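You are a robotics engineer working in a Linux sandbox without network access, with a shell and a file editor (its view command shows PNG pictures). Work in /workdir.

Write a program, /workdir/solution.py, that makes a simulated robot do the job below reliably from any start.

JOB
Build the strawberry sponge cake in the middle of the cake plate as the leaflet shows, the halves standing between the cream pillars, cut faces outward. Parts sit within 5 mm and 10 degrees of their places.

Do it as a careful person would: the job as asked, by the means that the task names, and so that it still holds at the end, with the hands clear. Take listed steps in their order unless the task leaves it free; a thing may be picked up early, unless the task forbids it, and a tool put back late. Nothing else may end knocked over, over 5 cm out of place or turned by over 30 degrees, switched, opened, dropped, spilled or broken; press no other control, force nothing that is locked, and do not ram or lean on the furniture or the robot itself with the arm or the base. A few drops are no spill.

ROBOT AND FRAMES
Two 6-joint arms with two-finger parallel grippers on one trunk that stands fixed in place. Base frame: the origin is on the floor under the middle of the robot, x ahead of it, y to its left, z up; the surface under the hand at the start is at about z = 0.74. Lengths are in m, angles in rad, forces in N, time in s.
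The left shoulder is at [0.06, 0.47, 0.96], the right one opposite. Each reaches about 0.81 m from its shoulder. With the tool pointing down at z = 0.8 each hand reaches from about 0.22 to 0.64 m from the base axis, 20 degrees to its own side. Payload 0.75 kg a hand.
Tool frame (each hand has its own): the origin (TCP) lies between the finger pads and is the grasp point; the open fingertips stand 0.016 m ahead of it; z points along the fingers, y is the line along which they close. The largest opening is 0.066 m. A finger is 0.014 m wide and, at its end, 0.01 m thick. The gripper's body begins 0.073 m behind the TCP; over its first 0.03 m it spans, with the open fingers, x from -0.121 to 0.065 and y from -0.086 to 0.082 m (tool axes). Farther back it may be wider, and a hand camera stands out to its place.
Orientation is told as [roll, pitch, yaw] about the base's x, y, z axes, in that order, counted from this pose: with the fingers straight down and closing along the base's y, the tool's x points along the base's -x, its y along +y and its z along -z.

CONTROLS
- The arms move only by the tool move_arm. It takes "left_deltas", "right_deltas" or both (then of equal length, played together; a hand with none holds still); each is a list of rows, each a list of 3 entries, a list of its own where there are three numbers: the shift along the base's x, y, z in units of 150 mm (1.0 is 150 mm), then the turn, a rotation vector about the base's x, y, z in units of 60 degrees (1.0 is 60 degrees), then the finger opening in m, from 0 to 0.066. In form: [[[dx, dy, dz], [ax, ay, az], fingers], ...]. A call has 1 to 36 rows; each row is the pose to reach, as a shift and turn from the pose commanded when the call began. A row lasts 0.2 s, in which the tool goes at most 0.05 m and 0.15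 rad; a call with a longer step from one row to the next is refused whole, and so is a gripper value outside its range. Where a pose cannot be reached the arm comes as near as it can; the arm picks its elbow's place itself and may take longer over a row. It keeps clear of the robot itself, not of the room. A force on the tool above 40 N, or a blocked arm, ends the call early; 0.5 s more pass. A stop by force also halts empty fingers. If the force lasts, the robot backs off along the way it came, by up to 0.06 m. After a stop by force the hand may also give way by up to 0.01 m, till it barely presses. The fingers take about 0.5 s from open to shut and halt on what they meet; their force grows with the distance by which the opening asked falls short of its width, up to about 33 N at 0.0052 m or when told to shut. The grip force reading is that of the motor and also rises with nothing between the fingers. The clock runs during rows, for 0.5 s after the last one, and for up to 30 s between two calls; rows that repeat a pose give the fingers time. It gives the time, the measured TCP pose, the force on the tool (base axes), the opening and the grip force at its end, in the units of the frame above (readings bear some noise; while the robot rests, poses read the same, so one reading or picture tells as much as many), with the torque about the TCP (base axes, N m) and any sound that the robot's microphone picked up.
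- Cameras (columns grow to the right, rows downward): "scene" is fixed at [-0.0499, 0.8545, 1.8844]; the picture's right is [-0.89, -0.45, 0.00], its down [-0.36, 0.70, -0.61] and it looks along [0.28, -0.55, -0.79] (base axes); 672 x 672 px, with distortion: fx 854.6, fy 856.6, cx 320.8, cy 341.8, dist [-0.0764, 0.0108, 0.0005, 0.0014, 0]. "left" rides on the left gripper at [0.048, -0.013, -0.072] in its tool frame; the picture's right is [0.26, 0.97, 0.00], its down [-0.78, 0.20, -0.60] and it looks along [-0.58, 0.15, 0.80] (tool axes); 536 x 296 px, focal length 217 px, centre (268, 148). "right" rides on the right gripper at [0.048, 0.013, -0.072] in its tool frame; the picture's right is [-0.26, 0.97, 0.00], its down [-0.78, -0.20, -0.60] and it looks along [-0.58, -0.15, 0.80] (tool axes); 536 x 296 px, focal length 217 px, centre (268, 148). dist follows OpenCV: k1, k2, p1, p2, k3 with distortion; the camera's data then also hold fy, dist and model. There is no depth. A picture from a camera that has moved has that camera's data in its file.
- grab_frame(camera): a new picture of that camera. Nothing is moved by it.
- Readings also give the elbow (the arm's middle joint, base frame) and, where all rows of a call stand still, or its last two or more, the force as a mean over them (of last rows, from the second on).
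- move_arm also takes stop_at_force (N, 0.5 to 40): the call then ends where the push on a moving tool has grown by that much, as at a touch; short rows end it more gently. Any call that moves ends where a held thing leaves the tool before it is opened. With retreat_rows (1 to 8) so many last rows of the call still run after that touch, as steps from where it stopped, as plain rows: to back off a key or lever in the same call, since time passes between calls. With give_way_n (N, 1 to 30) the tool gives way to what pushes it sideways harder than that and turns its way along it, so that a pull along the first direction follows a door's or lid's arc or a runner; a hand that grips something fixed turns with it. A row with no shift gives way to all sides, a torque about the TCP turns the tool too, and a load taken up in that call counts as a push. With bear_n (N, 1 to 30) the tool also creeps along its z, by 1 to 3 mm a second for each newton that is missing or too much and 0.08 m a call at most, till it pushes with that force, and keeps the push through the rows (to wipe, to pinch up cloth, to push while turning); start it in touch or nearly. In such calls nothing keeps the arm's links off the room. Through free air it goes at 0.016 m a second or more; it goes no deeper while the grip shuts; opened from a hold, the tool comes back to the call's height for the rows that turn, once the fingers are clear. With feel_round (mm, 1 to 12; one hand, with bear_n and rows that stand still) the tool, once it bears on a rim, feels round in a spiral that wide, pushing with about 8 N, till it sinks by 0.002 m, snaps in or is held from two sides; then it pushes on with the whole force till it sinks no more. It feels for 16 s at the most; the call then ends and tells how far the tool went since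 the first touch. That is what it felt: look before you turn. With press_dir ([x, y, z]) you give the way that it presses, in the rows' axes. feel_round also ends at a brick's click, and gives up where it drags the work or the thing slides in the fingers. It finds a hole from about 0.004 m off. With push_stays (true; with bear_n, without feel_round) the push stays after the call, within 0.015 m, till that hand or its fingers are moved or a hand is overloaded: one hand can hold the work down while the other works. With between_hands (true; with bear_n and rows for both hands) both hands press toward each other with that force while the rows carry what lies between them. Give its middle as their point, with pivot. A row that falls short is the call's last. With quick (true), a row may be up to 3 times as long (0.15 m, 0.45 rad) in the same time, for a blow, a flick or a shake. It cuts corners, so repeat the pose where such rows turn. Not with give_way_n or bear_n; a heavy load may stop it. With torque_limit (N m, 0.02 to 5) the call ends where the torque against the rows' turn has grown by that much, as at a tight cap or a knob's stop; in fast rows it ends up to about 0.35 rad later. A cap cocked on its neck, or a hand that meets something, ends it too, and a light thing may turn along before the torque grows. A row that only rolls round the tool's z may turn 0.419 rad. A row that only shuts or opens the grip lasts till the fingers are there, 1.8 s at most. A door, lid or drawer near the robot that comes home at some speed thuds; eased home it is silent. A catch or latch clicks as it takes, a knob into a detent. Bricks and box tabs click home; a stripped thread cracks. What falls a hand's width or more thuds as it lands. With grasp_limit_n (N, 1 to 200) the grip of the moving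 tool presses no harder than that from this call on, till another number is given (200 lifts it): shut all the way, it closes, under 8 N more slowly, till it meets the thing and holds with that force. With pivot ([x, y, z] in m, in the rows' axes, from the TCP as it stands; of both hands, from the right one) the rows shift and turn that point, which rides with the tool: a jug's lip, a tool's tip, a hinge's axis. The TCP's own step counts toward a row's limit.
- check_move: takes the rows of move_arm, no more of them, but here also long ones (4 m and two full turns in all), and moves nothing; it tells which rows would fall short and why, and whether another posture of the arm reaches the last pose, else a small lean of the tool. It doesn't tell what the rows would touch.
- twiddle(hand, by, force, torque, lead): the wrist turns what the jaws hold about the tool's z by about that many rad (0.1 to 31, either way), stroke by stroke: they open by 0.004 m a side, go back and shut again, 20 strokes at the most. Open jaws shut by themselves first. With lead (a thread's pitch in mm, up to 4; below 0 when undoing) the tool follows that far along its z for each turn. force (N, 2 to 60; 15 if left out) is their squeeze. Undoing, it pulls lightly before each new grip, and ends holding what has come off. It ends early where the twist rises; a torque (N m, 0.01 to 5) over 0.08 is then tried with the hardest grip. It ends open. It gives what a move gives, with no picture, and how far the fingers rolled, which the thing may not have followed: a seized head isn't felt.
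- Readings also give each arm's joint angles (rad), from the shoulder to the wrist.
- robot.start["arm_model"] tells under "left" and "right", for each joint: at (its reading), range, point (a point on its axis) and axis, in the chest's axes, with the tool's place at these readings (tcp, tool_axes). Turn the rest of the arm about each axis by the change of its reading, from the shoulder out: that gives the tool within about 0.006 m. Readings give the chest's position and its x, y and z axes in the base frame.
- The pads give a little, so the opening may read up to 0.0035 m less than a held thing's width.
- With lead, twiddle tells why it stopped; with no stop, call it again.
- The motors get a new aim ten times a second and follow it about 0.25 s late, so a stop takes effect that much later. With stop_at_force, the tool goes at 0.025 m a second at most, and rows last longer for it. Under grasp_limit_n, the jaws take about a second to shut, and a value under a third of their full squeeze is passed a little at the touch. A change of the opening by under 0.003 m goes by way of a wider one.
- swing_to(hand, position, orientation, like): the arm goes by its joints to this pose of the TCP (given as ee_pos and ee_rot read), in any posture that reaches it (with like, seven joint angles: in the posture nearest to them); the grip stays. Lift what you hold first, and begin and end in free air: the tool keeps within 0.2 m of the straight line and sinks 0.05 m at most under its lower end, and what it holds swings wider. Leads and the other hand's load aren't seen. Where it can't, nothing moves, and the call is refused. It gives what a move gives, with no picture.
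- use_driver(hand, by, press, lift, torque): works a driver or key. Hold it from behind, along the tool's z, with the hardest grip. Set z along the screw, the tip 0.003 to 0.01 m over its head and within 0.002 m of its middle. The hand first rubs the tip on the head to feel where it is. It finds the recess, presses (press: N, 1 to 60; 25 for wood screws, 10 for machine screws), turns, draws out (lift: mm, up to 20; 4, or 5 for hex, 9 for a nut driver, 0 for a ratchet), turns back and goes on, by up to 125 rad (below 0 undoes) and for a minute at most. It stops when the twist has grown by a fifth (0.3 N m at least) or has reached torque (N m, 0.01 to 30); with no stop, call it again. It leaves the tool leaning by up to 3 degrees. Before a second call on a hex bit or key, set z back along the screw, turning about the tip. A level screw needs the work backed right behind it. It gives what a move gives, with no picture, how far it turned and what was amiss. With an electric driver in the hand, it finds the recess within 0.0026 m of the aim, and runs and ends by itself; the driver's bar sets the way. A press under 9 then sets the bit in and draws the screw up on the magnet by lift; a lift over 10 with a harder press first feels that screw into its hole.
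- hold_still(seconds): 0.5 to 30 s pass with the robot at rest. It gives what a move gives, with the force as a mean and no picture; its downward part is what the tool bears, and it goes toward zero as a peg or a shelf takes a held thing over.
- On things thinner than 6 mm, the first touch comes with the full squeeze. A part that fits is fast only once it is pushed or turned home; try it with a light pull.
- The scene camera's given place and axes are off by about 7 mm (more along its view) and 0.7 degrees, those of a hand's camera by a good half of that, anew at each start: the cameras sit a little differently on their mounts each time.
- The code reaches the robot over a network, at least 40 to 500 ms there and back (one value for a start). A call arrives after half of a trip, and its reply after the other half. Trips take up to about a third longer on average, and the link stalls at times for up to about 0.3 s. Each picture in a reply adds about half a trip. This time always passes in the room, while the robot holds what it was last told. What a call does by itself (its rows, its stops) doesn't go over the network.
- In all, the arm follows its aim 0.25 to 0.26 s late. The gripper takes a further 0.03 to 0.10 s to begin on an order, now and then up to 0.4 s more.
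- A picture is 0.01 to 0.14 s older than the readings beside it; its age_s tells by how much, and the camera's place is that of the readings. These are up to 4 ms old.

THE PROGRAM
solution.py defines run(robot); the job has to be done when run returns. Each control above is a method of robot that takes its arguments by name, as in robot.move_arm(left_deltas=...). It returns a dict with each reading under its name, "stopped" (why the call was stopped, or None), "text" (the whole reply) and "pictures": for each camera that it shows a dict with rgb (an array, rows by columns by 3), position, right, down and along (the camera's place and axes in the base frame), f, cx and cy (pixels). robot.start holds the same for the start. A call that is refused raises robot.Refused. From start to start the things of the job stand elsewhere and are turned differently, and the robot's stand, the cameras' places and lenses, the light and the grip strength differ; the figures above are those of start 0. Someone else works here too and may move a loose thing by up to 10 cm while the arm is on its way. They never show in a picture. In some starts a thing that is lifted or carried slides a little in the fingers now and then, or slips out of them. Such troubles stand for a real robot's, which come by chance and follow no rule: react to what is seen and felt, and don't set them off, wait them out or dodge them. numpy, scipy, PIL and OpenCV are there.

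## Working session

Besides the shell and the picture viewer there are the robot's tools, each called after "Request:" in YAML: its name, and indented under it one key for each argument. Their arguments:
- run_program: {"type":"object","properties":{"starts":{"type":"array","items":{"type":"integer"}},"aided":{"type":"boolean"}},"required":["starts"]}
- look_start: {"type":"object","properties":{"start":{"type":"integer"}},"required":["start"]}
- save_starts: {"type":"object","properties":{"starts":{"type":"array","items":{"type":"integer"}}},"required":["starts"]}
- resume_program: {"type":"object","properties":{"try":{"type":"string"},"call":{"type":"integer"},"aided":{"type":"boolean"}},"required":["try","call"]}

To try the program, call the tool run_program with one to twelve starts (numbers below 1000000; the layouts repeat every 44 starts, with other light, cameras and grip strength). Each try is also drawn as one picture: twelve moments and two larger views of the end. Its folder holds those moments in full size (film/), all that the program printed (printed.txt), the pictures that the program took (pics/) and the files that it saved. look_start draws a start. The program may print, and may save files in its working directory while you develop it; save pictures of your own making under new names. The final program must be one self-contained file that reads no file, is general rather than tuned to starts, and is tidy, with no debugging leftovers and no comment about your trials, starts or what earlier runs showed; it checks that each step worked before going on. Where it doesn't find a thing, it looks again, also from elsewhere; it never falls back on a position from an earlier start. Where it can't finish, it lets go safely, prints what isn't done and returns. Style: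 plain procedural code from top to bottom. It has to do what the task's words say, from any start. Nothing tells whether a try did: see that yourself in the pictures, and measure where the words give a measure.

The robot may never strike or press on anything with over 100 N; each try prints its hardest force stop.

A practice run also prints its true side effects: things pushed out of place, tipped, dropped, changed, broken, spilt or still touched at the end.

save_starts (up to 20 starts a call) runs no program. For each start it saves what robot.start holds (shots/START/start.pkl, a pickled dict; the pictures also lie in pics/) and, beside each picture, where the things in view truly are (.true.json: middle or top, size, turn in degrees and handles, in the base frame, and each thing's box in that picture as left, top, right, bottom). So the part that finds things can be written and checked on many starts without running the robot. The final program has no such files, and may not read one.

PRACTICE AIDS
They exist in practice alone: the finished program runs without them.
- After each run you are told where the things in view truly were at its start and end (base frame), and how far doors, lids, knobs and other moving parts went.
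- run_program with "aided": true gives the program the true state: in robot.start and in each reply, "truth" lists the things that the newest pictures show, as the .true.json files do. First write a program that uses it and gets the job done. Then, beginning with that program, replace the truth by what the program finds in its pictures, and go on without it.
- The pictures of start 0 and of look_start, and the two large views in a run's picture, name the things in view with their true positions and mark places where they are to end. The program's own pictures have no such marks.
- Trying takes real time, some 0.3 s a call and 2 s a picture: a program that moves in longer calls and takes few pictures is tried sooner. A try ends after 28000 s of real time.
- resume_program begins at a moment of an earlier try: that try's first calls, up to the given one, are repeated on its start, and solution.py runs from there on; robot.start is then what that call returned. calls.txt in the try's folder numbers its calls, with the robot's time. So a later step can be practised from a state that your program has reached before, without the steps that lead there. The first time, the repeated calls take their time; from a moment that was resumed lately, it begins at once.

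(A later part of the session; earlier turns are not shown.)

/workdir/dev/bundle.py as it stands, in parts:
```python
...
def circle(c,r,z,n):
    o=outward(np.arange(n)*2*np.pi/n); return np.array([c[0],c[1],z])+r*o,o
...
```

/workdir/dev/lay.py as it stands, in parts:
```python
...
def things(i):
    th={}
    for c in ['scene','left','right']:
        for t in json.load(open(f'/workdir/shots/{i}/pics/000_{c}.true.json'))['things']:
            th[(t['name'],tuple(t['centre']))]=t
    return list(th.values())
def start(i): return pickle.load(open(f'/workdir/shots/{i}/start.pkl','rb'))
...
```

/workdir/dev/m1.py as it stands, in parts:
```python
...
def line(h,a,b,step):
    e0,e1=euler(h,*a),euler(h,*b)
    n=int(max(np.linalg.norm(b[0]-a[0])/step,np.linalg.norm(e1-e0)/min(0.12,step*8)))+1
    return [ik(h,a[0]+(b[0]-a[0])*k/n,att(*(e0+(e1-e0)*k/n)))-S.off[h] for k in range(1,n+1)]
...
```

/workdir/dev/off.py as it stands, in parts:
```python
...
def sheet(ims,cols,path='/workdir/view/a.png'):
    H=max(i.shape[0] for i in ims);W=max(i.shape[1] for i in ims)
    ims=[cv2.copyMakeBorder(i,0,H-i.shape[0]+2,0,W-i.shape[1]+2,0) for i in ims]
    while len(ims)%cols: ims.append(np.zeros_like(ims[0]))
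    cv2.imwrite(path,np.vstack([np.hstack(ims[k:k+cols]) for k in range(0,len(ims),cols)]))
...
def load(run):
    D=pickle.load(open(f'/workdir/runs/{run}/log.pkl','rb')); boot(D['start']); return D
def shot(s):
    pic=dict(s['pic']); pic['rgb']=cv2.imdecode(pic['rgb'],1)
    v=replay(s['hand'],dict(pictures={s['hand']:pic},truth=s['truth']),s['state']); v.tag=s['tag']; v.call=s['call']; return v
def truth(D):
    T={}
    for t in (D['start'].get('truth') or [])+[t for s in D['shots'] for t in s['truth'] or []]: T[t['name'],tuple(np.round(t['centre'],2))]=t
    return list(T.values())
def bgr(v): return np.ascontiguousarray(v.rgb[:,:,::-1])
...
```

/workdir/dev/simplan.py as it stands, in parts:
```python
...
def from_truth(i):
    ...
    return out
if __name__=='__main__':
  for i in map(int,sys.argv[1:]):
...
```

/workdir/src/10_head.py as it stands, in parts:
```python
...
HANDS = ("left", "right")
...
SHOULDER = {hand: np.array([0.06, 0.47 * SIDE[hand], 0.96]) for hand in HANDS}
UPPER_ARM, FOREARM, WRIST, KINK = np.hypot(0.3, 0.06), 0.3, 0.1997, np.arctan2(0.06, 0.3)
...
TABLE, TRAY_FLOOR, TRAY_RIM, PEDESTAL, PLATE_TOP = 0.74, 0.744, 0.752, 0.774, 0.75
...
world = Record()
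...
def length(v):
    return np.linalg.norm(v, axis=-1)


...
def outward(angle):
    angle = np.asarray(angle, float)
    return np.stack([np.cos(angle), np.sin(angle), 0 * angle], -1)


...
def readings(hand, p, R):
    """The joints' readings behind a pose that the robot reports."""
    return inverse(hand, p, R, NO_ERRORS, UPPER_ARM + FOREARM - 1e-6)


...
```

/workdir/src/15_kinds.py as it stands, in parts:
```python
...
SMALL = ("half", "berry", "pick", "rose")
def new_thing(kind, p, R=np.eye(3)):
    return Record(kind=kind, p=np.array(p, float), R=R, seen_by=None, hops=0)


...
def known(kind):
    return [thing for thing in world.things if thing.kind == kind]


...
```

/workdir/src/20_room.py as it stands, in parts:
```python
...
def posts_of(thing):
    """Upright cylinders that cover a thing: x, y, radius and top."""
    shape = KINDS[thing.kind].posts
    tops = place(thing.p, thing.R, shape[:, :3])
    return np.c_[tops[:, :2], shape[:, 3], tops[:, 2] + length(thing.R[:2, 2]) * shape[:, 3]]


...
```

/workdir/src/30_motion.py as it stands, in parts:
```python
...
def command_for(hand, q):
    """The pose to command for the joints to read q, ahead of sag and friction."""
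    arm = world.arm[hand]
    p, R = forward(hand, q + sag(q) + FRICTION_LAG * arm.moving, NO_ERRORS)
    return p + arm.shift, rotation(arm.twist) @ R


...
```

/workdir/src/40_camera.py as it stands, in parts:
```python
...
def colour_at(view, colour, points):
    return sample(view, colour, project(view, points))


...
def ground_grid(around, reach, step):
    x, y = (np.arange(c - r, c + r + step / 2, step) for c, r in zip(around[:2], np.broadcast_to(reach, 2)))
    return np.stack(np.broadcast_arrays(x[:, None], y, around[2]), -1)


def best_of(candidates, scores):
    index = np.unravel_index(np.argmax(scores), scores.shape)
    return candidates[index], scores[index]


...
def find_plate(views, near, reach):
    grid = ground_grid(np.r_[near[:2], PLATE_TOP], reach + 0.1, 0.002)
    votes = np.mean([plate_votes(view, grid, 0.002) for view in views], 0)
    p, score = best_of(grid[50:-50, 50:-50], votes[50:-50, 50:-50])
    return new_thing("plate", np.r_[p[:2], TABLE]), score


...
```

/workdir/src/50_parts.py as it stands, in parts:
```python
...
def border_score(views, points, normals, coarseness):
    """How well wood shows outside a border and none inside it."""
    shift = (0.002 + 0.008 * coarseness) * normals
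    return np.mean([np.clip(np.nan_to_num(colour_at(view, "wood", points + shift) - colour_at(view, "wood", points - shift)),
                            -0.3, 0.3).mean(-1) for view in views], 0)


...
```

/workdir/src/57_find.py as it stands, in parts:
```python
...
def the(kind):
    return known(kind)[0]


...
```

```bash
cd /workdir; python3 - <<'E'
import pickle
s=pickle.load(open('shots/15/start.pkl','rb'))
for k,v in s['arm_model']['left'].items(): print(k,v)
print(s.keys())
E
cat > dev/i2.py <<'E'
exec(open('/workdir/dev/off.py').read())
D=load('014_start15')
for m in D['moves']:
    if m['hand']=='left' and 1030<m['clock']<1146 or 1216<m['clock']<1305 and m['hand']=='left':
        p,R=m['poses'][-1]
        qs=np.array([readings('left',*x) for x in m['poses']])
        print('%.0f'%m['clock'],m['who'][:8],len(m['poses']),((m['read'][0]-p)*1e3).round(),'sh',(m['shift']*1e3).round(),'q',qs[-1],'ext %.3f'%max(length(x[0]-WRIST*x[1][:,2]-SHOULDER['left']) for x in m['poses']),p)
E
python3 dev/i2.py
```

```text
at [0.53355, 0.10158, 0.0, 1.67918, 0.00035, 1.37741, 0.53023]
range [[-3.05433, 3.05433], [-1.81514, 1.22173], [0.0, 0.0], [0.03491, 3.10669], [-3.05433, 3.05433], [-1.8326, 2.19911], [-3.05433, 3.05433]]
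point [[0.06, 0.47, -0.048], [0.06, 0.47, 0.0], [0.06, 0.47, 0.0], [0.1372, 0.4244, 0.2924], [0.3056, 0.3249, 0.2507], [0.3898, 0.2752, 0.2299], [0.3883, 0.276, 0.1251]]
axis [[0.0, 0.0, -1.0], [0.5086, 0.861, 0.0], [0.0, 0.0, 0.0], [0.5086, 0.861, 0.0], [-0.8421, 0.4974, 0.2085], [0.5086, 0.861, -0.0003], [0.0144, -0.0082, 0.9999]]
slides [False, False, False, False, False, False, False]
tcp [0.387, 0.2768, 0.0301]
tool_axes [[-0.9999, 0.0025, 0.0136], [0.0026, 1.0, 0.0082], [-0.0136, 0.0082, -0.9999]]
dict_keys(['stopped', 'text', 'clock', 'left_ee_pos', 'left_ee_rot', 'left_contact_force', 'left_ft_torque', 'left_gripper_width', 'left_grip_force', 'left_joint angles', 'left_elbow', 'right_ee_pos', 'right_ee_rot', 'right_contact_force', 'right_ft_torque', 'right_gripper_width', 'right_grip_force', 'right_joint angles', 'right_elbow', 'chest position', 'chest axes', 'pictures', 'arm_model'])
1131 look_at_ 2 [ 0. -1. 22.] sh [ -1.   1. -20.] q [ 0.16 -0.51  2.2  -0.01  1.45  0.13] ext 0.326 [0.26 0.5  1.01]
1135 travel<l 17 [-2.  1. 16.] sh [ -1.   1. -20.] q [-0.66  0.6   1.13 -0.07  1.14  0.03] ext 0.541 [0.5  0.11 0.93]
1138 travel<l 8 [ 1.  2. 22.] sh [ -0.   2. -20.] q [-0.35  0.62  1.29 -0.56  1.03  1.25] ext 0.539 [0.55 0.19 0.9 ]
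1145 travel<l 24 [-6. 19. 43.] sh [ -1.   0. -20.] q [-1.03  1.13  0.58  0.2   1.3   2.05] ext 0.599 [ 0.41 -0.04  0.8 ]
1246 look_at_ 2 [33.  1. 51.] sh [-20.   4. -20.] q [ 0.18 -0.61  2.27  0.04  1.43  0.21] ext 0.309 [0.24 0.51 1.01]
1253 travel<l 24 [29.  6. 44.] sh [-20.   4. -20.] q [-0.67  0.56  1.21 -0.07  1.13  0.08] ext 0.530 [0.48 0.12 0.93]
1259 travel<l 24 [30.  4. 45.] sh [-20.   1. -20.] q [-0.5   0.68  0.99 -0.2   1.33  0.97] ext 0.559 [0.54 0.17 0.93]
1266 travel<l 22 [31.  6. 35.] sh [-20.  -1. -20.] q [-1.13  1.03  0.8   0.49  0.95 -0.94] ext 0.585 [ 0.41 -0.09  0.82]
1268 travel<l 21 [ 58. -17.  55.] sh [-20.  -2. -20.] q [-0.96  0.83  1.19 -0.32  0.65 -2.46] ext 0.586 [ 0.39 -0.06  0.82]
1272 pick_up< 2 [ 58. -18.  68.] sh [-20.   9. -20.] q [-0.96  0.83  1.19 -0.32  0.65 -2.46] ext 0.533 [ 0.39 -0.06  0.82]
1274 travel<p 29 [33.  4. 71.] sh [-20.   9. -20.] q [-0.87  0.91  1.26 -1.12  0.35  1.26] ext 0.579 [ 0.44 -0.07  0.8 ]
1286 glide<lo 81 [ 34.  -2. 118.] sh [-20.   3. -20.] q [-0.89  0.95  1.16 -0.77  0.38  1.1 ] ext 0.537 [ 0.44 -0.08  0.79]
1293 glide<lo 89 [ 36.  -3. 161.] sh [-20.   4. -20.] q [-0.89  0.99  1.16 -0.82  0.36  1.15] ext 0.537 [ 0.44 -0.08  0.77]
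1300 glide<lo 160 [ 36.  -4. 193.] sh [-20.   5. -20.] q [-0.89  1.01  1.15 -0.85  0.35  1.19] ext 0.585 [ 0.44 -0.08  0.76]
1303 pick_up< 2 [ 36.  -4. 193.] sh [-20.   5. -20.] q [-0.89  1.01  1.15 -0.85  0.35  1.19] ext 0.539 [ 0.44 -0.08  0.76]
1304 let_go<c 2 [ 36.  -4. 193.] sh [-20.   5. -20.] q [-0.89  1.01  1.15 -0.85  0.35  1.19] ext 0.539 [ 0.44 -0.08  0.76]
```

```bash
cd /workdir; cat > dev/i3.py <<'E'
exec(open('/workdir/dev/off.py').read())
for run in ('014_start15','014_start0','014_start3'):
  D=load(run)
  for hand in HANDS:
    last=None
    for m in D['moves']:
        if m['hand']!=hand: continue
        p,R=m['poses'][-1]
        q=readings(hand,*m['read'])
        world.arm[hand].moving=m['moving']; world.arm[hand].shift=np.zeros(3); world.arm[hand].twist=np.zeros(3)
        c=command_for(hand,q); res=(p-c[0])*1e3
        ext=[length(x[0]-WRIST*x[1][:,2]-SHOULDER[hand]) for x in m['poses']]
        if last is not None and length(res-last)>9 or max(ext)>0.597: print(run,hand,'%.0f'%m['clock'],m['who'][:14],len(ext),res.round(),'was',None if last is None else last.round(),'ext %.3f last %.3f'%(max(ext),ext[-1]),q, m['load'])
        last=res
E
python3 dev/i3.py | head -70
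```

```text
014_start15 left 167 glide<lower 5 [  1.   3. -10.] was [2. 1. 2.] ext 0.568 last 0.568 [-0.72  1.03  0.91  0.17  0.81 -0.49] 0
014_start15 left 175 drag_plate<sli 34 [-8. -4. -1.] was [  1.   3. -10.] ext 0.567 last 0.498 [-0.9   0.81  1.4   0.35  0.61 -0.87] 0
014_start15 left 178 glide<drag_pla 9 [ 1. -1.  6.] was [-8. -4. -1.] ext 0.502 last 0.502 [-0.89  0.74  1.39  0.3   0.69 -0.78] 0
014_start15 left 200 glide<lower 5 [ -2.   2. -10.] was [ 1. -1.  2.] ext 0.564 last 0.564 [-0.72  1.01  0.97  0.18  0.77 -0.5 ] 0
014_start15 left 208 drag_plate<sli 33 [-9. -5. -1.] was [ -2.   2. -10.] ext 0.561 last 0.498 [-0.9   0.81  1.4   0.35  0.6  -0.85] 0
014_start15 left 210 glide<drag_pla 9 [ 1. -1.  5.] was [-9. -5. -1.] ext 0.503 last 0.503 [-0.89  0.74  1.39  0.3   0.69 -0.78] 0
014_start15 left 232 glide<lower 5 [ -0.   4. -11.] was [1. 1. 1.] ext 0.556 last 0.556 [-0.73  0.98  1.02  0.2   0.76 -0.53] 0
014_start15 left 239 drag_plate<sli 31 [-9. -7. -1.] was [ -0.   4. -11.] ext 0.554 last 0.498 [-0.89  0.81  1.41  0.36  0.59 -0.87] 0
014_start15 left 241 glide<drag_pla 9 [ 1. -2.  6.] was [-9. -7. -1.] ext 0.501 last 0.501 [-0.89  0.74  1.41  0.3   0.68 -0.79] 0
014_start15 left 264 glide<lower 5 [-2.  0. -8.] was [ 0. -2.  4.] ext 0.570 last 0.570 [-0.79  1.05  0.89  0.31  0.9  -0.88] 0
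014_start15 left 271 drag_plate<sli 29 [-6. -5.  2.] was [-2.  0. -8.] ext 0.569 last 0.526 [-0.95  0.89  1.24  0.42  0.77 -1.16] 0
014_start15 left 303 glide<pick_up 6 [ 3. -2. 16.] was [ 0. -0.  1.] ext 0.531 last 0.531 [-0.09  0.73  1.22 -0.32  0.75  0.59] 32
014_start15 left 305 travel<carry 17 [ -69. -240.  -44.] was [ 3. -2. 16.] ext 0.578 last 0.566 [-0.2   0.71  1.08 -0.22  0.89  0.4 ] 32
014_start15 left 307 glide<travel 6 [  0.   1. -18.] was [ -69. -240.  -44.] ext 0.560 last 0.560 [-0.2   0.66  0.99 -0.2   1.    0.37] 32
014_start15 left 415 glide<pick_up 6 [  3.   0. -12.] was [ -1.   1. -25.] ext 0.529 last 0.529 [-0.09  0.7   1.26 -0.34  0.74  0.61] 32
014_start15 left 525 glide<lower 5 [  0.  -1. -22.] was [ -3.   2. -31.] ext 0.581 last 0.580 [-0.67  0.96  0.86 -0.23  0.97  0.53] 0
014_start15 left 564 glide<pick_up 4 [  3.  -2. -10.] was [ -1.   1. -24.] ext 0.556 last 0.554 [-0.71  0.91  1.06  0.45  0.63 -0.77] 32
014_start15 left 567 glide<carry 10 [ -1.  -1. -19.] was [  3.  -2. -10.] ext 0.580 last 0.580 [-0.48  1.    0.85 -0.68  0.89  1.11] 32
014_start15 left 675 glide<pick_up 4 [  2.  -2. -11.] was [ -2.   1. -26.] ext 0.554 last 0.554 [-0.72  0.91  1.06  0.45  0.64 -0.79] 32
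014_start15 left 818 glide<pick_up 3 [  0.  -2. -12.] was [ -2.   0. -27.] ext 0.555 last 0.555 [-0.71  0.91  1.06  0.45  0.62 -0.76] 32
014_start15 left 934 travel<look 8 [ 1. -0. -6.] was [ -1.   1. -26.] ext 0.584 last 0.584 [-0.51  0.93  0.78 -0.15  1.18  0.54] 0
014_start15 left 936 travel<look 5 [ -1.   1. -26.] was [ 1. -0. -6.] ext 0.588 last 0.588 [-0.64  0.93  0.71 -0.    1.19  0.04] 0
014_start15 left 1145 travel<look 24 [  5. -17. -49.] was [ -3.  -2. -27.] ext 0.599 last 0.595 [-1.    1.03  0.62  0.13  1.42  2.09] 0
014_start15 left 1148 travel<look 9 [  2. -15. -62.] was [  5. -17. -49.] ext 0.594 last 0.569 [-1.08  0.91  0.87  0.2   0.92  2.64] 0
014_start15 left 1157 travel<pick_up 22 [  3. -17. -48.] was [  2. -15. -63.] ext 0.573 last 0.551 [-0.86  0.86  1.21 -0.91  0.39  1.13] 0
014_start15 left 1159 glide<lower 6 [  3. -17. -66.] was [  3. -17. -48.] ext 0.561 last 0.561 [-0.86  0.87  1.17 -0.82  0.42  1.05] 0
014_start15 left 1180 travel<overvie 10 [-178.   19. -129.] was [  0. -17. -70.] ext 0.576 last 0.382 [-0.49  0.71  0.34  0.54  2.19 -1.65] 0
014_start15 left 1181 travel<overvie 13 [ -83. -225. -128.] was [-178.   19. -129.] ext 0.570 last 0.569 [-0.49  0.72  0.3   0.55  2.2  -1.63] 0
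014_start15 left 1182 travel<overvie 19 [-283. -348. -111.] was [ -83. -225. -128.] ext 0.581 last 0.564 [-0.48  0.72  0.34  0.55  2.18 -1.65] 0
014_start15 left 1185 travel<overvie 23 [-246. -116. -104.] was [-283. -348. -111.] ext 0.578 last 0.384 [-0.49  0.37  0.98  0.42  1.89 -1.73] 0
014_start15 left 1188 travel<overvie 28 [-95. 120. -86.] was [-246. -116. -104.] ext 0.543 last 0.411 [-0.23 -0.02  1.55  0.22  1.32 -1.06] 0
014_start15 left 1193 travel<overvie 27 [-45. 131. -94.] was [-95. 120. -86.] ext 0.515 last 0.515 [-0.33  0.44  0.87  0.33  1.7  -1.7 ] 0
014_start15 left 1199 travel<overvie 38 [-31.  -2. -54.] was [-45. 131. -94.] ext 0.547 last 0.527 [-0.56  0.35  1.12 -0.12  1.43 -0.45] 0
014_start15 left 1266 travel<look 22 [-31.  -4. -43.] was [-32.  -3. -54.] ext 0.585 last 0.579 [-1.13  1.12  0.56  0.63  1.14 -2.15] 0
014_start15 left 1268 travel<look 21 [-61.  19. -79.] was [-31.  -4. -43.] ext 0.586 last 0.533 [-1.13  1.22  0.3   0.64  1.31 -2.46] 0
014_start15 left 1272 pick_up<carry 2 [-61.  20. -92.] was [-61.  19. -79.] ext 0.533 last 0.533 [-1.13  1.23  0.24  0.63  1.33 -2.44] 0
014_start15 left 1274 travel<pick_up 29 [-34.  -3. -76.] was [-61.  20. -92.] ext 0.579 last 0.522 [-1.1   0.89  1.2   1.51  0.63 -3.06] 0
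014_start15 left 1286 glide<lower 81 [ -37.    3. -130.] was [-34.  -3. -76.] ext 0.537 last 0.537 [-1.12  0.89  1.06  1.32  0.72 -3.06] 0
014_start15 left 1293 glide<lower 89 [ -39.    2. -173.] was [ -37.    3. -130.] ext 0.537 last 0.537 [-1.1   1.15  0.29  0.67  1.23 -3.13] 0
014_start15 left 1300 glide<lower 160 [ -39.    2. -205.] was [ -39.    2. -173.] ext 0.585 last 0.539 [-1.1   1.08  0.36  0.67  1.19  3.12] 0
014_start15 left 1306 glide<let_go 29 [-34.  31.  49.] was [ -39.    2. -205.] ext 0.574 last 0.571 [-1.1   1.09  0.34  0.67  1.2   3.13] 0
014_start15 left 1310 travel<overvie 41 [ 24. 409.  42.] was [-34.  31.  49.] ext 0.573 last 0.481 [-1.09  1.08  0.37  0.66  1.19  3.12] 0
014_start15 left 1312 travel<overvie 47 [-143.  460.   73.] was [ 24. 409.  42.] ext 0.592 last 0.392 [-1.09  1.09  0.36  0.66  1.2   3.12] 0
014_start15 left 1315 travel<overvie 46 [-36. 183.  88.] was [-143.  460.   73.] ext 0.582 last 0.571 [-1.09  1.08  0.36  0.66  1.19  3.12] 0
014_start15 left 1318 travel<overvie 44 [-246.  102.   87.] was [-36. 183.  88.] ext 0.583 last 0.571 [-1.09  1.09  0.35  0.66  1.2   3.12] 0
014_start15 left 1320 travel<overvie 48 [-248.  336.   84.] was [-246.  102.   87.] ext 0.582 last 0.402 [-1.08  1.1   0.35  0.64  1.22  3.13] 0
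014_start15 left 1323 travel<overvie 42 [-110.  654.   81.] was [-248.  336.   84.] ext 0.582 last 0.439 [-1.08  1.09  0.36  0.65  1.22  3.13] 0
014_start15 left 1325 travel<overvie 39 [ 13. 568.  80.] was [-110.  654.   81.] ext 0.580 last 0.534 [-1.07  1.08  0.35  0.64  1.23  3.13] 0
014_start15 left 1327 travel<overvie 38 [-25. 251.  87.] was [ 13. 568.  80.] ext 0.589 last 0.562 [-1.07  1.1   0.31  0.62  1.24 -3.13] 0
014_start15 left 1330 travel<use 50 [-237.  586.   91.] was [-25. 251.  87.] ext 0.597 last 0.359 [-1.06  1.1   0.34  0.63  1.23  3.14] 0
014_start15 left 1454 travel<overvie 58 [ 15. 411.  87.] was [-234.  587.   87.] ext 0.583 last 0.563 [-1.07  1.08  0.36  0.63  1.22  3.13] 0
014_start15 left 1457 travel<overvie 50 [-155.  448.   78.] was [ 15. 411.  87.] ext 0.592 last 0.409 [-1.07  1.08  0.36  0.63  1.22  3.13] 0
014_start15 left 1459 travel<overvie 49 [-58. 189.  79.] was [-155.  448.   78.] ext 0.591 last 0.591 [-1.07  1.08  0.37  0.63  1.22  3.13] 0
014_start15 left 1462 travel<overvie 46 [-254.   90.   89.] was [-58. 189.  79.] ext 0.590 last 0.571 [-1.07  1.08  0.36  0.63  1.22  3.12] 0
014_start15 left 1465 travel<overvie 49 [-255.  327.   93.] was [-254.   90.   89.] ext 0.582 last 0.402 [-1.07  1.12  0.32  0.62  1.25  3.14] 0
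014_start15 left 1468 travel<overvie 41 [-115.  648.   89.] was [-255.  327.   93.] ext 0.581 last 0.439 [-1.06  1.1   0.34  0.63  1.24  3.13] 0
014_start15 left 1470 travel<overvie 47 [ 12. 566.  88.] was [-115.  648.   89.] ext 0.582 last 0.533 [-1.06  1.09  0.35  0.63  1.24  3.13] 0
014_start15 left 1473 travel<overvie 45 [-29. 245.  90.] was [ 12. 566.  88.] ext 0.592 last 0.558 [-1.06  1.08  0.36  0.63  1.23  3.13] 0
014_start15 left 1478 travel<look 30 [-5. 90. 50.] was [-29. 245.  89.] ext 0.605 last 0.571 [-0.74  1.04  0.35  0.19  1.2  -3.02] 0
014_start15 left 1481 travel<look 25 [-73. 116.  22.] was [-5. 90. 50.] ext 0.580 last 0.542 [-0.75  1.06  0.35 -0.06  1.17 -2.14] 0
014_start15 left 1486 travel<look 19 [-180.   -8.  -98.] was [-73. 116.  22.] ext 0.573 last 0.517 [-0.79  1.1   0.33  0.03  1.06 -2.6 ] 0
014_start15 left 1487 travel<look 13 [-181.  -18. -122.] was [-180.   -8.  -98.] ext 0.581 last 0.531 [-0.79  1.15  0.26  0.03  1.09 -2.6 ] 0
014_start15 left 1494 travel<pick_up 30 [-126.  -36. -150.] was [-182.  -19. -126.] ext 0.586 last 0.545 [-0.77  1.08  0.36 -0.17  0.97 -1.72] 0
014_start15 left 1499 glide<lower 32 [ -98.  -59. -142.] was [-126.  -36. -150.] ext 0.593 last 0.555 [-0.8   1.08  0.36 -0.12  1.12 -1.43] 0
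014_start15 left 1505 glide<lower 29 [-110.  -63. -163.] was [ -98.  -59. -142.] ext 0.594 last 0.558 [-0.81  1.09  0.36 -0.02  1.08 -1.82] 0
014_start15 left 1514 glide<lower 47 [ -70.  -58. -163.] was [-110.  -63. -163.] ext 0.593 last 0.559 [-0.81  1.08  0.37 -0.19  1.21 -0.96] 0
014_start15 left 1521 glide<let_go 18 [-81. -49.   4.] was [ -70.  -58. -163.] ext 0.596 last 0.594 [-0.79  1.05  0.27  0.09  1.32 -2.41] 0
014_start15 left 1524 travel<overvie 21 [-49. 298.  36.] was [-81. -49.   4.] ext 0.590 last 0.493 [-0.79  1.05  0.28  0.1   1.32 -2.48] 0
014_start15 left 1526 travel<overvie 22 [-234.  373.   48.] was [-49. 298.  36.] ext 0.581 last 0.370 [-0.79  0.99  0.35  0.09  1.3  -2.49] 0
014_start15 left 1529 travel<overvie 23 [-96.  95.  64.] was [-234.  373.   48.] ext 0.592 last 0.572 [-0.79  0.99  0.34  0.06  1.34 -2.35] 0
```

```bash
cd /workdir; grep -A3 STOPPED runs/014_start15/log.txt | head -8; cat > dev/i4.py <<'E'
exec(open('/workdir/dev/simplan.py').read().split("if __name__")[0])
rows=[]
for i in range(34):
    from_truth(i); c=known('plate')[0].p
    d=lambda t,h: length((t.p-SHOULDER[h])[:2])
    rows.append((i,c[0],c[1],*[length((c-SHOULDER[h])[:2]) for h in HANDS],d(the('pillared sponge'),'left'),d(the('pillared sponge'),'right'),d(the('nested sponge'),'left') if known('nested sponge') else 0,d(the('nested sponge'),'right') if known('nested sponge') else 0,world.front,world.back))
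for r in sorted(rows,key=lambda r:r[3]): print('%2d'%r[0],' '.join('%.3f'%x for x in r[1:]))
E
python3 dev/i4.py
```

```text
 303.4   425   21 STOPPED stopped in row 7 (left hand): the held thing left the tool; the commanded pose is now the measured one clock: 305.4
left_ee_pos: [0.6651, 0.3127, 0.9083]
left_ee_rot: [-0.033, -0.501, -0.49]
left_contact_force: [22.5, -2.9, -0.2]
--
1539.7  2470  102 STOPPED stopped in row 19 (left hand): the arm was blocked; the commanded pose is now the measured one clock: 1544.7
left_ee_pos: [0.5672, 0.3446, 0.9016]
left_ee_rot: [-0.107, 0.388, 0.025]
 5 0.367 0.014 0.550 0.573 0.452 0.893 0.836 0.456 0.210 0.595
20 0.497 0.104 0.570 0.721 0.528 1.029 0.878 0.559 0.310 0.695
 3 0.399 0.007 0.574 0.585 0.500 0.918 0.900 0.506 0.260 0.645
 9 0.498 0.092 0.579 0.713 0.535 0.986 0.872 0.563 0.310 0.695
13 0.462 0.049 0.582 0.656 0.547 0.944 0.928 0.553 0.310 0.695
11 0.420 0.010 0.584 0.600 0.500 0.918 0.900 0.506 0.260 0.645
22 0.428 0.011 0.588 0.606 0.500 0.918 0.933 0.477 0.260 0.645
10 0.457 0.016 0.603 0.628 0.547 0.944 0.938 0.524 0.310 0.695
27 0.473 0.024 0.608 0.644 0.486 0.961 0.874 0.512 0.260 0.645
 4 0.517 0.064 0.611 0.703 0.585 1.014 0.904 0.616 0.360 0.745
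 0 0.454 0.000 0.613 0.613 0.535 0.986 0.903 0.541 0.310 0.695
 7 0.451 -0.014 0.622 0.601 0.539 0.930 0.928 0.553 0.298 0.683
31 0.509 0.035 0.625 0.676 0.535 0.986 0.909 0.544 0.310 0.695
 2 0.487 0.009 0.628 0.642 0.547 0.944 0.899 0.551 0.310 0.695
32 0.535 0.040 0.641 0.697 0.547 0.944 0.901 0.559 0.310 0.695
18 0.456 -0.035 0.642 0.588 0.455 0.846 0.919 0.443 0.194 0.579
12 0.551 0.045 0.649 0.712 0.535 0.986 0.887 0.571 0.310 0.695
 1 0.490 -0.031 0.660 0.615 0.564 0.903 0.999 0.527 0.310 0.695
33 0.495 -0.033 0.665 0.617 0.564 0.903 0.969 0.540 0.310 0.695
28 0.605 0.079 0.671 0.774 0.627 1.083 0.937 0.656 0.410 0.795
16 0.426 -0.096 0.674 0.523 0.568 0.848 1.001 0.519 0.291 0.676
 8 0.483 -0.058 0.677 0.590 0.584 0.863 0.981 0.518 0.310 0.695
 6 0.489 -0.058 0.680 0.595 0.599 0.912 0.991 0.576 0.343 0.728
21 0.536 -0.024 0.686 0.652 0.610 0.933 0.984 0.578 0.360 0.745
19 0.500 -0.057 0.687 0.603 0.610 0.933 1.009 0.572 0.360 0.745
14 0.566 -0.002 0.692 0.689 0.644 1.003 0.980 0.648 0.410 0.795
25 0.613 0.052 0.693 0.760 0.634 1.043 0.950 0.664 0.410 0.795
15 0.626 0.067 0.695 0.780 0.620 1.034 0.950 0.652 0.396 0.781
24 0.563 -0.029 0.709 0.669 0.610 0.933 0.995 0.578 0.360 0.745
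26 0.588 -0.021 0.721 0.693 0.594 0.927 0.965 0.580 0.344 0.729
30 0.545 -0.072 0.727 0.627 0.658 0.965 1.032 0.623 0.410 0.795
17 0.510 -0.104 0.729 0.580 0.625 0.874 1.039 0.572 0.348 0.733
23 0.547 -0.083 0.737 0.622 0.564 0.903 0.969 0.522 0.310 0.695
29 0.518 -0.119 0.746 0.577 0.629 0.894 1.040 0.578 0.360 0.745
```

```bash
cd /workdir; cat > dev/i5.py <<'E'
exec(open('/workdir/dev/simplan.py').read().split("if __name__")[0])
def diagram(i,k=480):
    im=np.full((int(.56*k),int(1.1*k),3),255,np.uint8)
    U=lambda p:(int((0.55-p[1])*k),int((world.back+0.04-p[0])*k))
    for x in (world.front,world.back): cv2.line(im,U((x,1)),U((x,-1)),(0,0,0))
    for t in world.trays: cv2.polylines(im,[np.array([U(t.p+t.R@(a*.17,b*.14,0)) for a,b in((1,1),(1,-1),(-1,-1),(-1,1))])],True,(120,120,120))
    for t in world.things:
        x,y,r,_=posts_of(t)[np.argmax(posts_of(t)[:,2])]; cv2.circle(im,U((x,y)),int(r*k),(0,0,255) if t.kind in SMALL else (0,120,0))
    for h in HANDS:
        for r in (0.59,0.75): cv2.circle(im,U(SHOULDER[h]),int(r*k),(255,150,0) if h=='left' else (0,160,255))
    return cv2.putText(im,str(i),(4,255),0,0.6,(0,0,0))
if __name__=='__main__':
    ims=[]
    for i in map(int,sys.argv[1:]): from_truth(i); ims.append(diagram(i))
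    sheet(ims,3)
E
python3 dev/i5.py 15 25 28 26 14 29 23 17 24
```

```text
(no output)
```

View /workdir/view/a.png

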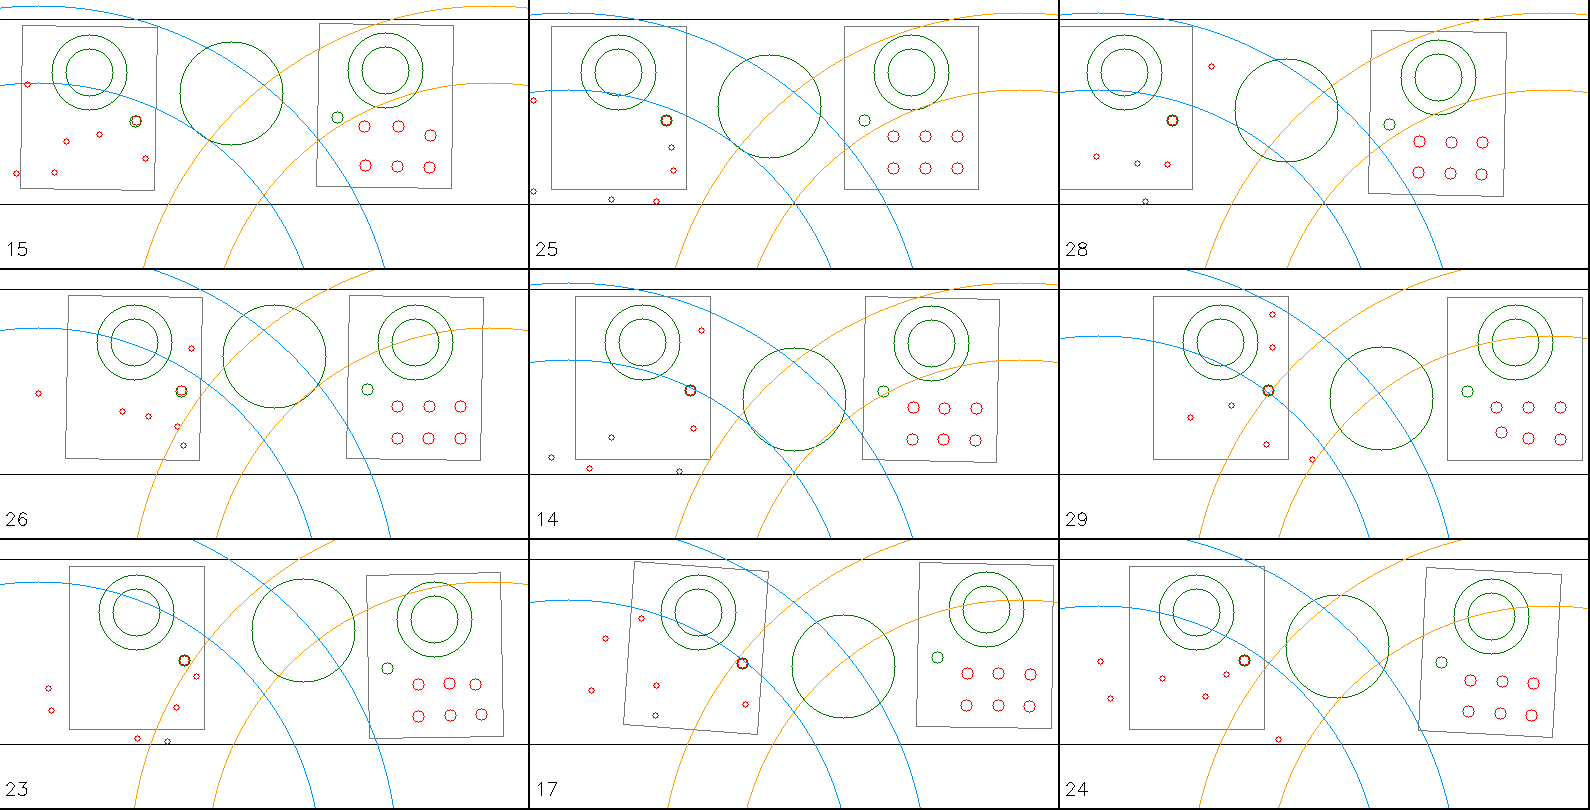

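```bash
cd /workdir; cat > dev/i6.py <<'E'
exec(open('/workdir/dev/simplan.py').read().split("if __name__")[0])
seen={}
for i in range(34):
    for t in lay.things(i):
        if 'rose' in t['name']: seen[i]=t
for d in sorted(glob.glob('runs/01[234]_*')):
    try: D=load(d[5:])
    except Exception as e: continue
    for t in truth(D):
        if 'rose' in t['name']: seen.setdefault(int(d.split('start')[1])%44,t)
for i,t in sorted(seen.items()):
    c=np.array(t['centre']); from_truth(i); print(i,{k:v for k,v in t.items() if k not in('name','box')},[round(float(length((c-SHOULDER[h])[:2])),2) for h in HANDS],'back %.3f'%(world.back-c[0]))
E
python3 dev/i6.py
```

```text
3 {'centre': [0.393, -0.219, 0.772], 'size': [0.042, 0.042, 0.058], 'yaw': -134.0, 'tilt': 151, 'foot_top_z': [0.734, 0.81]} [0.77, 0.42] back 0.252
7 {'centre': [0.383, -0.428, 0.764], 'size': [0.042, 0.042, 0.058], 'yaw': -25.0, 'tilt': 87, 'foot_top_z': [0.734, 0.794]} [0.95, 0.33] back 0.300
8 {'centre': [0.379, -0.267, 0.757], 'size': [0.042, 0.042, 0.058], 'yaw': 44.0, 'tilt': 64, 'foot_top_z': [0.722, 0.793]} [0.8, 0.38] back 0.316
15 {'centre': [0.49, 0.025, 0.759], 'size': [0.042, 0.042, 0.058], 'yaw': 30.0, 'tilt': 87, 'foot_top_z': [0.728, 0.79]} [0.62, 0.66] back 0.291
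17 {'centre': [0.495, -0.603, 0.753], 'size': [0.042, 0.042, 0.058], 'yaw': 176.0, 'tilt': 64, 'foot_top_z': [0.718, 0.789]} [1.16, 0.45] back 0.238
18 {'centre': [0.397, -0.534, 0.753], 'size': [0.042, 0.042, 0.058], 'yaw': -164.0, 'tilt': 64, 'foot_top_z': [0.718, 0.789]} [1.06, 0.34] back 0.182
23 {'centre': [0.358, -0.153, 0.769], 'size': [0.042, 0.042, 0.058], 'yaw': 81.0, 'tilt': 180, 'foot_top_z': [0.74, 0.798]} [0.69, 0.44] back 0.337
25 {'centre': [0.515, -0.135, 0.772], 'size': [0.042, 0.042, 0.058], 'yaw': -65.0, 'tilt': 151, 'foot_top_z': [0.732, 0.812]} [0.76, 0.57] back 0.280
29 {'centre': [0.691, -0.106, 0.753], 'size': [0.042, 0.042, 0.058], 'yaw': -78.0, 'tilt': 64, 'foot_top_z': [0.718, 0.789]} [0.85, 0.73] back 0.054
```

```bash
cd /workdir; cat > dev/i7.py <<'E'
exec(open('/workdir/dev/off.py').read())
ims=[]
for run in ('014_start23','014_start29'):
    D=load(run); V=[shot(s) for s in D['shots']]; print(run,len(V),[t['centre'] for t in truth(D) if t['name']=='cake plate'])
    for hand in HANDS:
        own=[v for v in V if v.hand==hand]
        pl,sc=find_plate(own[:8],np.array([0.5,0,0]),0.24); print(hand,pl.p,'%.4f'%sc,[ '%.3f'%find_plate([v],pl.p,0.03)[1] for v in own])
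    ims+=[cv2.resize(bgr(v),None,fx=.6,fy=.6) for v in V if v.hand=='left'][:12]
sheet(ims,4)
E
python3 dev/i7.py
```

```text
014_start23 28 [[0.547, -0.083, 0.745]]
left [0.42 0.16 0.74] 0.0005 ['0.000', '0.000', '0.001', '0.000', '0.001', '0.002', '0.002', '0.000', '0.001', '0.000', '0.001', '0.001', '0.001', '0.002']
right [ 0.56 -0.08  0.74] 0.0008 ['0.000', '0.000', '0.002', '0.001', '0.001', '0.000', '0.000', '0.004', '0.007', '0.007', '0.008', '0.008', '0.000', '0.002']
014_start29 28 [[0.518, -0.119, 0.745]]
left [0.62 0.07 0.74] 0.0005 ['0.000', '0.000', '0.001', '0.000', '0.001', '0.002', '0.002', '0.001', '0.001', '0.002', '0.002', '0.001', '0.000', '0.001']
right [ 0.65 -0.02  0.74] 0.0006 ['0.000', '0.000', '0.003', '0.001', '0.002', '0.001', '0.002', '0.002', '0.003', '0.003', '0.002', '0.003', '0.000', '0.000']
```

View /workdir/view/a.png

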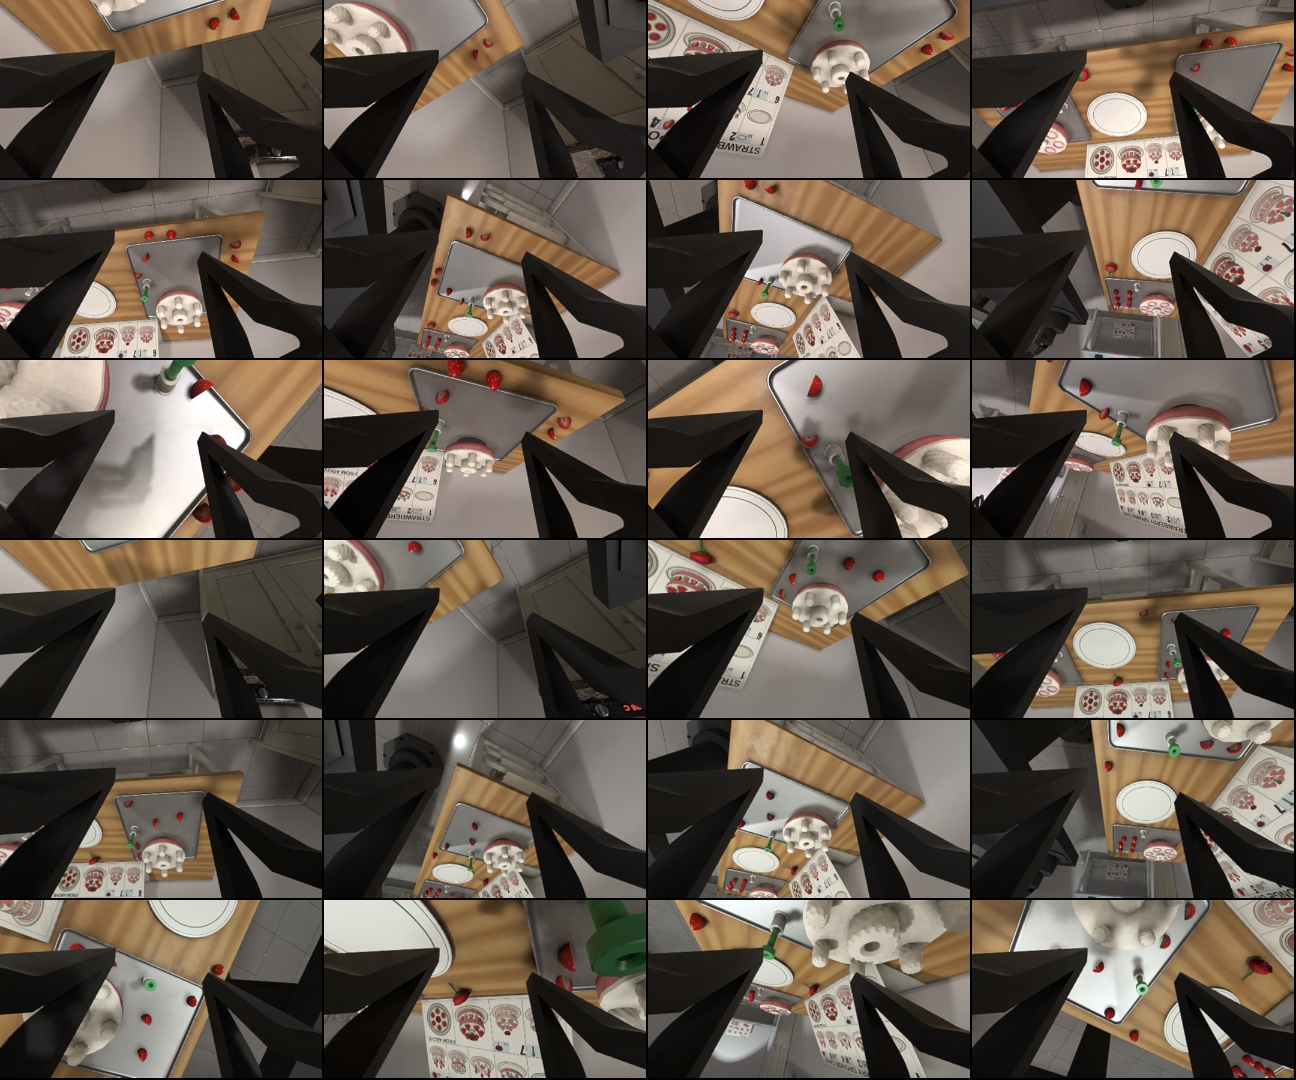

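```bash
cd /workdir; cat > dev/i8.py <<'E'
exec(open('/workdir/dev/off.py').read())
def find_plate2(views, near, reach, coarseness):
    grid = ground_grid(np.r_[near[:2], PLATE_TOP - 0.005], reach, reach / 20)
    normals = outward(np.arange(32) * np.pi / 16)
    p, score = best_of(grid, border_score(views, grid[..., None, :] + 0.111 * normals, normals, coarseness))
    return new_thing("plate", np.r_[p[:2], TABLE]), score
for d in sorted(glob.glob('runs/01[234]_*')):
    D=load(d[5:]); V=[shot(s) for s in D['shots'][:32]]; c=np.array([t['centre'] for t in truth(D) if t['name']=='cake plate'][0])
    out=d[5:]
    for hand in HANDS:
        own=[v for v in V if v.hand==hand]
        pl,sc=find_plate2(own[:8],np.array([0.5,0,0]),0.24,2.5); out+=' | %s %.3f'%(((pl.p-c)[:2]*1e3).round(),sc)
        e=[]
        for v in own[:12]:
            a,sa=find_plate([v],c,0.04); b,sb=find_plate2([v],c,0.04,0.3)
            if sa>0.003 or sb>0.08: e.append('%d(%.0f,%.0f)'%(length(a.p-b.p)*1e3,sa*1e3,sb*100))
        out+=' '+' '.join(e[-5:])
    print(out)
E
python3 dev/i8.py
```

```text
012_start0 | [10. 12.] 0.086 0(6,16) 11(8,11) 10(10,12) 8(11,12) 4(10,16) | [-14.   0.] 0.076 1(4,17) 3(5,15) 4(6,12) 5(7,11) 2(10,11)
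012_start12 | [ 9. 15.] 0.123 0(10,23) 8(11,13) 6(15,16) 5(7,16) 4(10,16) | [-3. 15.] 0.097 4(14,30) 1(17,21) 4(10,15) 7(11,14) 6(13,18)
012_start14 | [6. 2.] 0.101 4(3,19) 4(9,16) 1(6,10) 1(14,23) 4(9,17) | [18.  2.] 0.118 4(3,22) 6(9,19) 0(9,22) 7(7,14) 4(6,17)
012_start15 | [18. -7.] 0.117 6(8,21) 0(16,15) 5(11,12) 1(13,23) 2(10,15) | [18. 17.] 0.090 5(1,11) 4(10,15) 1(9,14) 8(6,9) 3(10,10)
012_start17 | [50.  8.] 0.042 24(4,6) 2(11,13) 6(7,10) 3(11,15) 7(3,5) | [2. 8.] 0.115 5(15,21) 2(12,18) 2(10,14) 11(11,13) 27(5,8)
012_start18 | [  8. -13.] 0.076 0(17,15) 6(10,15) 17(11,10) 4(11,16) 5(8,15) | [  8. -13.] 0.066 12(5,15) 2(8,10) 4(6,18) 1(9,14) 3(9,11)
012_start25 | [-5. 20.] 0.128 0(9,21) 7(8,13) 7(15,19) 2(5,13) 2(8,17) | [  7. -16.] 0.094 4(1,15) 6(6,12) 3(8,21) 8(6,13) 5(11,12)
012_start28 | [-9. -7.] 0.124 4(10,21) 4(10,16) 5(13,18) 2(11,15) 2(8,13) | [ 3. 17.] 0.094 3(2,16) 4(13,17) 6(10,18) 10(10,10) 4(9,13)
012_start29 | [18. 11.] 0.072 4(2,23) 11(8,11) 14(10,10) 4(9,23) 4(7,16) | [-6. 23.] 0.112 20(8,13) 0(7,11) 8(5,9) 2(10,13) 4(7,10)
012_start3 | [ -7. -19.] 0.057 2(4,11) 2(8,10) 18(7,13) 10(8,13) 2(9,13) | [ 5. -7.] 0.079 2(4,17) 5(5,13) 6(6,16) 7(9,20) 2(6,15)
012_start7 | [  1. -22.] 0.071 1(2,11) 4(8,11) 4(13,22) 2(5,10) 4(17,16) | [13. 14.] 0.068 1(8,11) 2(13,11) 1(12,15) 4(7,10) 4(10,15)
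012_start8 | [ 17. -14.] 0.077 1(13,16) 8(10,11) 7(15,18) 7(11,23) 2(3,11) | [ 5. -2.] 0.108 2(5,24) 2(5,14) 5(9,19) 2(8,13) 10(7,11)
numpy/_core/fromnumeric.py:3860: RuntimeWarning: Mean of empty slice.
  return _methods._mean(a, axis=axis, dtype=dtype,
numpy/_core/_methods.py:144: RuntimeWarning: invalid value encountered in scalar divide
  ret = ret.dtype.type(ret / rcount)
Traceback (most recent call last):
  File "/workdir/dev/i8.py", line 12, in <module>
    pl,sc=find_plate2(own[:8],np.array([0.5,0,0]),0.24,2.5); out+=' | %s %.3f'%(((pl.p-c)[:2]*1e3).round(),sc)
          ~~~~~~~~~~~^^^^^^^^^^^^^^^^^^^^^^^^^^^^^^^^^^^^^^
  File "/workdir/dev/i8.py", line 6, in find_plate2
    return new_thing("plate", np.r_[p[:2], TABLE]), score
                              ~~~~~^^^^^^^^^^^^^^
ValueError: all the input arrays must have same number of dimensions, but the array at index 0 has 3 dimension(s) and the array at index 1 has 1 dimension(s)
```

```bash
cd /workdir; cat > dev/i8.py <<'E'
exec(open('/workdir/dev/off.py').read())
for d in sorted(glob.glob('runs/01[24]_*')):
    D=load(d[5:]); V=[shot(s) for s in D['shots'][:32]]; c=np.array([t['centre'] for t in truth(D) if t['name']=='cake plate'][0])
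    out=d[5:]
    for hand in HANDS:
        own=[v for v in V if v.hand==hand][:8]
        grid = ground_grid(np.r_[0.5,0, PLATE_TOP - 0.005], (0.24,0.24), 0.01)
        normals = outward(np.arange(32) * np.pi / 16)
        for co in (2.5,):
            S=border_score(own, grid[..., None, :] + 0.111 * normals, normals, co); p,s=best_of(grid,S); s2=S[length(grid-c)>0.08].max()
            white=np.mean([np.clip(np.nan_to_num(colour_at(v,'dark',grid[...,None,:]+0.135*normals)-colour_at(v,'dark',grid[...,None,:]+0.08*normals)),-.3,.3).mean(-1) for v in own],0)
            W=S+white; pw,sw=best_of(grid,W)
            out+=' | %3.0f %.3f/%.3f  w %3.0f %.3f/%.3f'%(length((p-c)[:2])*1e3,s,s2,length((pw-c)[:2])*1e3,sw,W[length(grid-c)>0.08].max())
    print(out)
E
python3 dev/i8.py
```

```text
012_start0 |  26 0.091/0.024  w  26 0.168/0.042 |  17 0.077/0.045  w  17 0.153/0.068
012_start12 |  27 0.124/0.042  w  25 0.225/0.052 |  15 0.097/0.058  w  15 0.164/0.093
012_start14 |   4 0.101/0.031  w  18 0.188/0.049 |  14 0.117/0.053  w   4 0.222/0.055
012_start15 |  16 0.117/0.035  w  16 0.225/0.043 |  27 0.094/0.042  w  27 0.182/0.075
012_start17 |  50 0.041/0.036  w  52 0.089/0.075 |   4 0.114/0.036  w   4 0.201/0.055
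012_start18 |  16 0.076/0.057  w  16 0.140/0.086 |  16 0.070/0.027  w  16 0.126/0.053
012_start25 |  18 0.128/0.029  w  22 0.224/0.061 |  23 0.095/0.042  w  14 0.176/0.072
012_start28 |  10 0.126/0.039  w  10 0.226/0.051 |  22 0.095/0.054  w  22 0.183/0.114
012_start29 |  12 0.070/0.057  w  24 0.138/0.067 |  19 0.113/0.035  w  19 0.216/0.069
012_start3 |  19 0.056/0.042  w  19 0.110/0.071 |  13 0.078/0.052  w  11 0.148/0.076
012_start7 |  28 0.073/0.046  w  28 0.138/0.056 |  17 0.069/0.042  w  26 0.131/0.057
012_start8 |  30 0.078/0.046  w  14 0.143/0.070 |   4 0.109/0.045  w  19 0.188/0.049
014_start0 |  28 0.083/0.042  w  28 0.164/0.084 |  24 0.068/0.045  w  26 0.128/0.103
014_start15 |  22 0.160/0.052  w  30 0.314/0.117 |  27 0.148/0.054  w  27 0.296/0.126
014_start23 |  43 0.086/0.042  w  43 0.175/0.114 |   8 0.134/0.039  w  15 0.269/0.055
014_start29 |  19 0.101/0.059  w  19 0.208/0.065 |  30 0.089/0.053  w  34 0.178/0.125
014_start3 |  43 0.061/0.043  w  47 0.108/0.101 |  27 0.122/0.058  w  22 0.220/0.095
```

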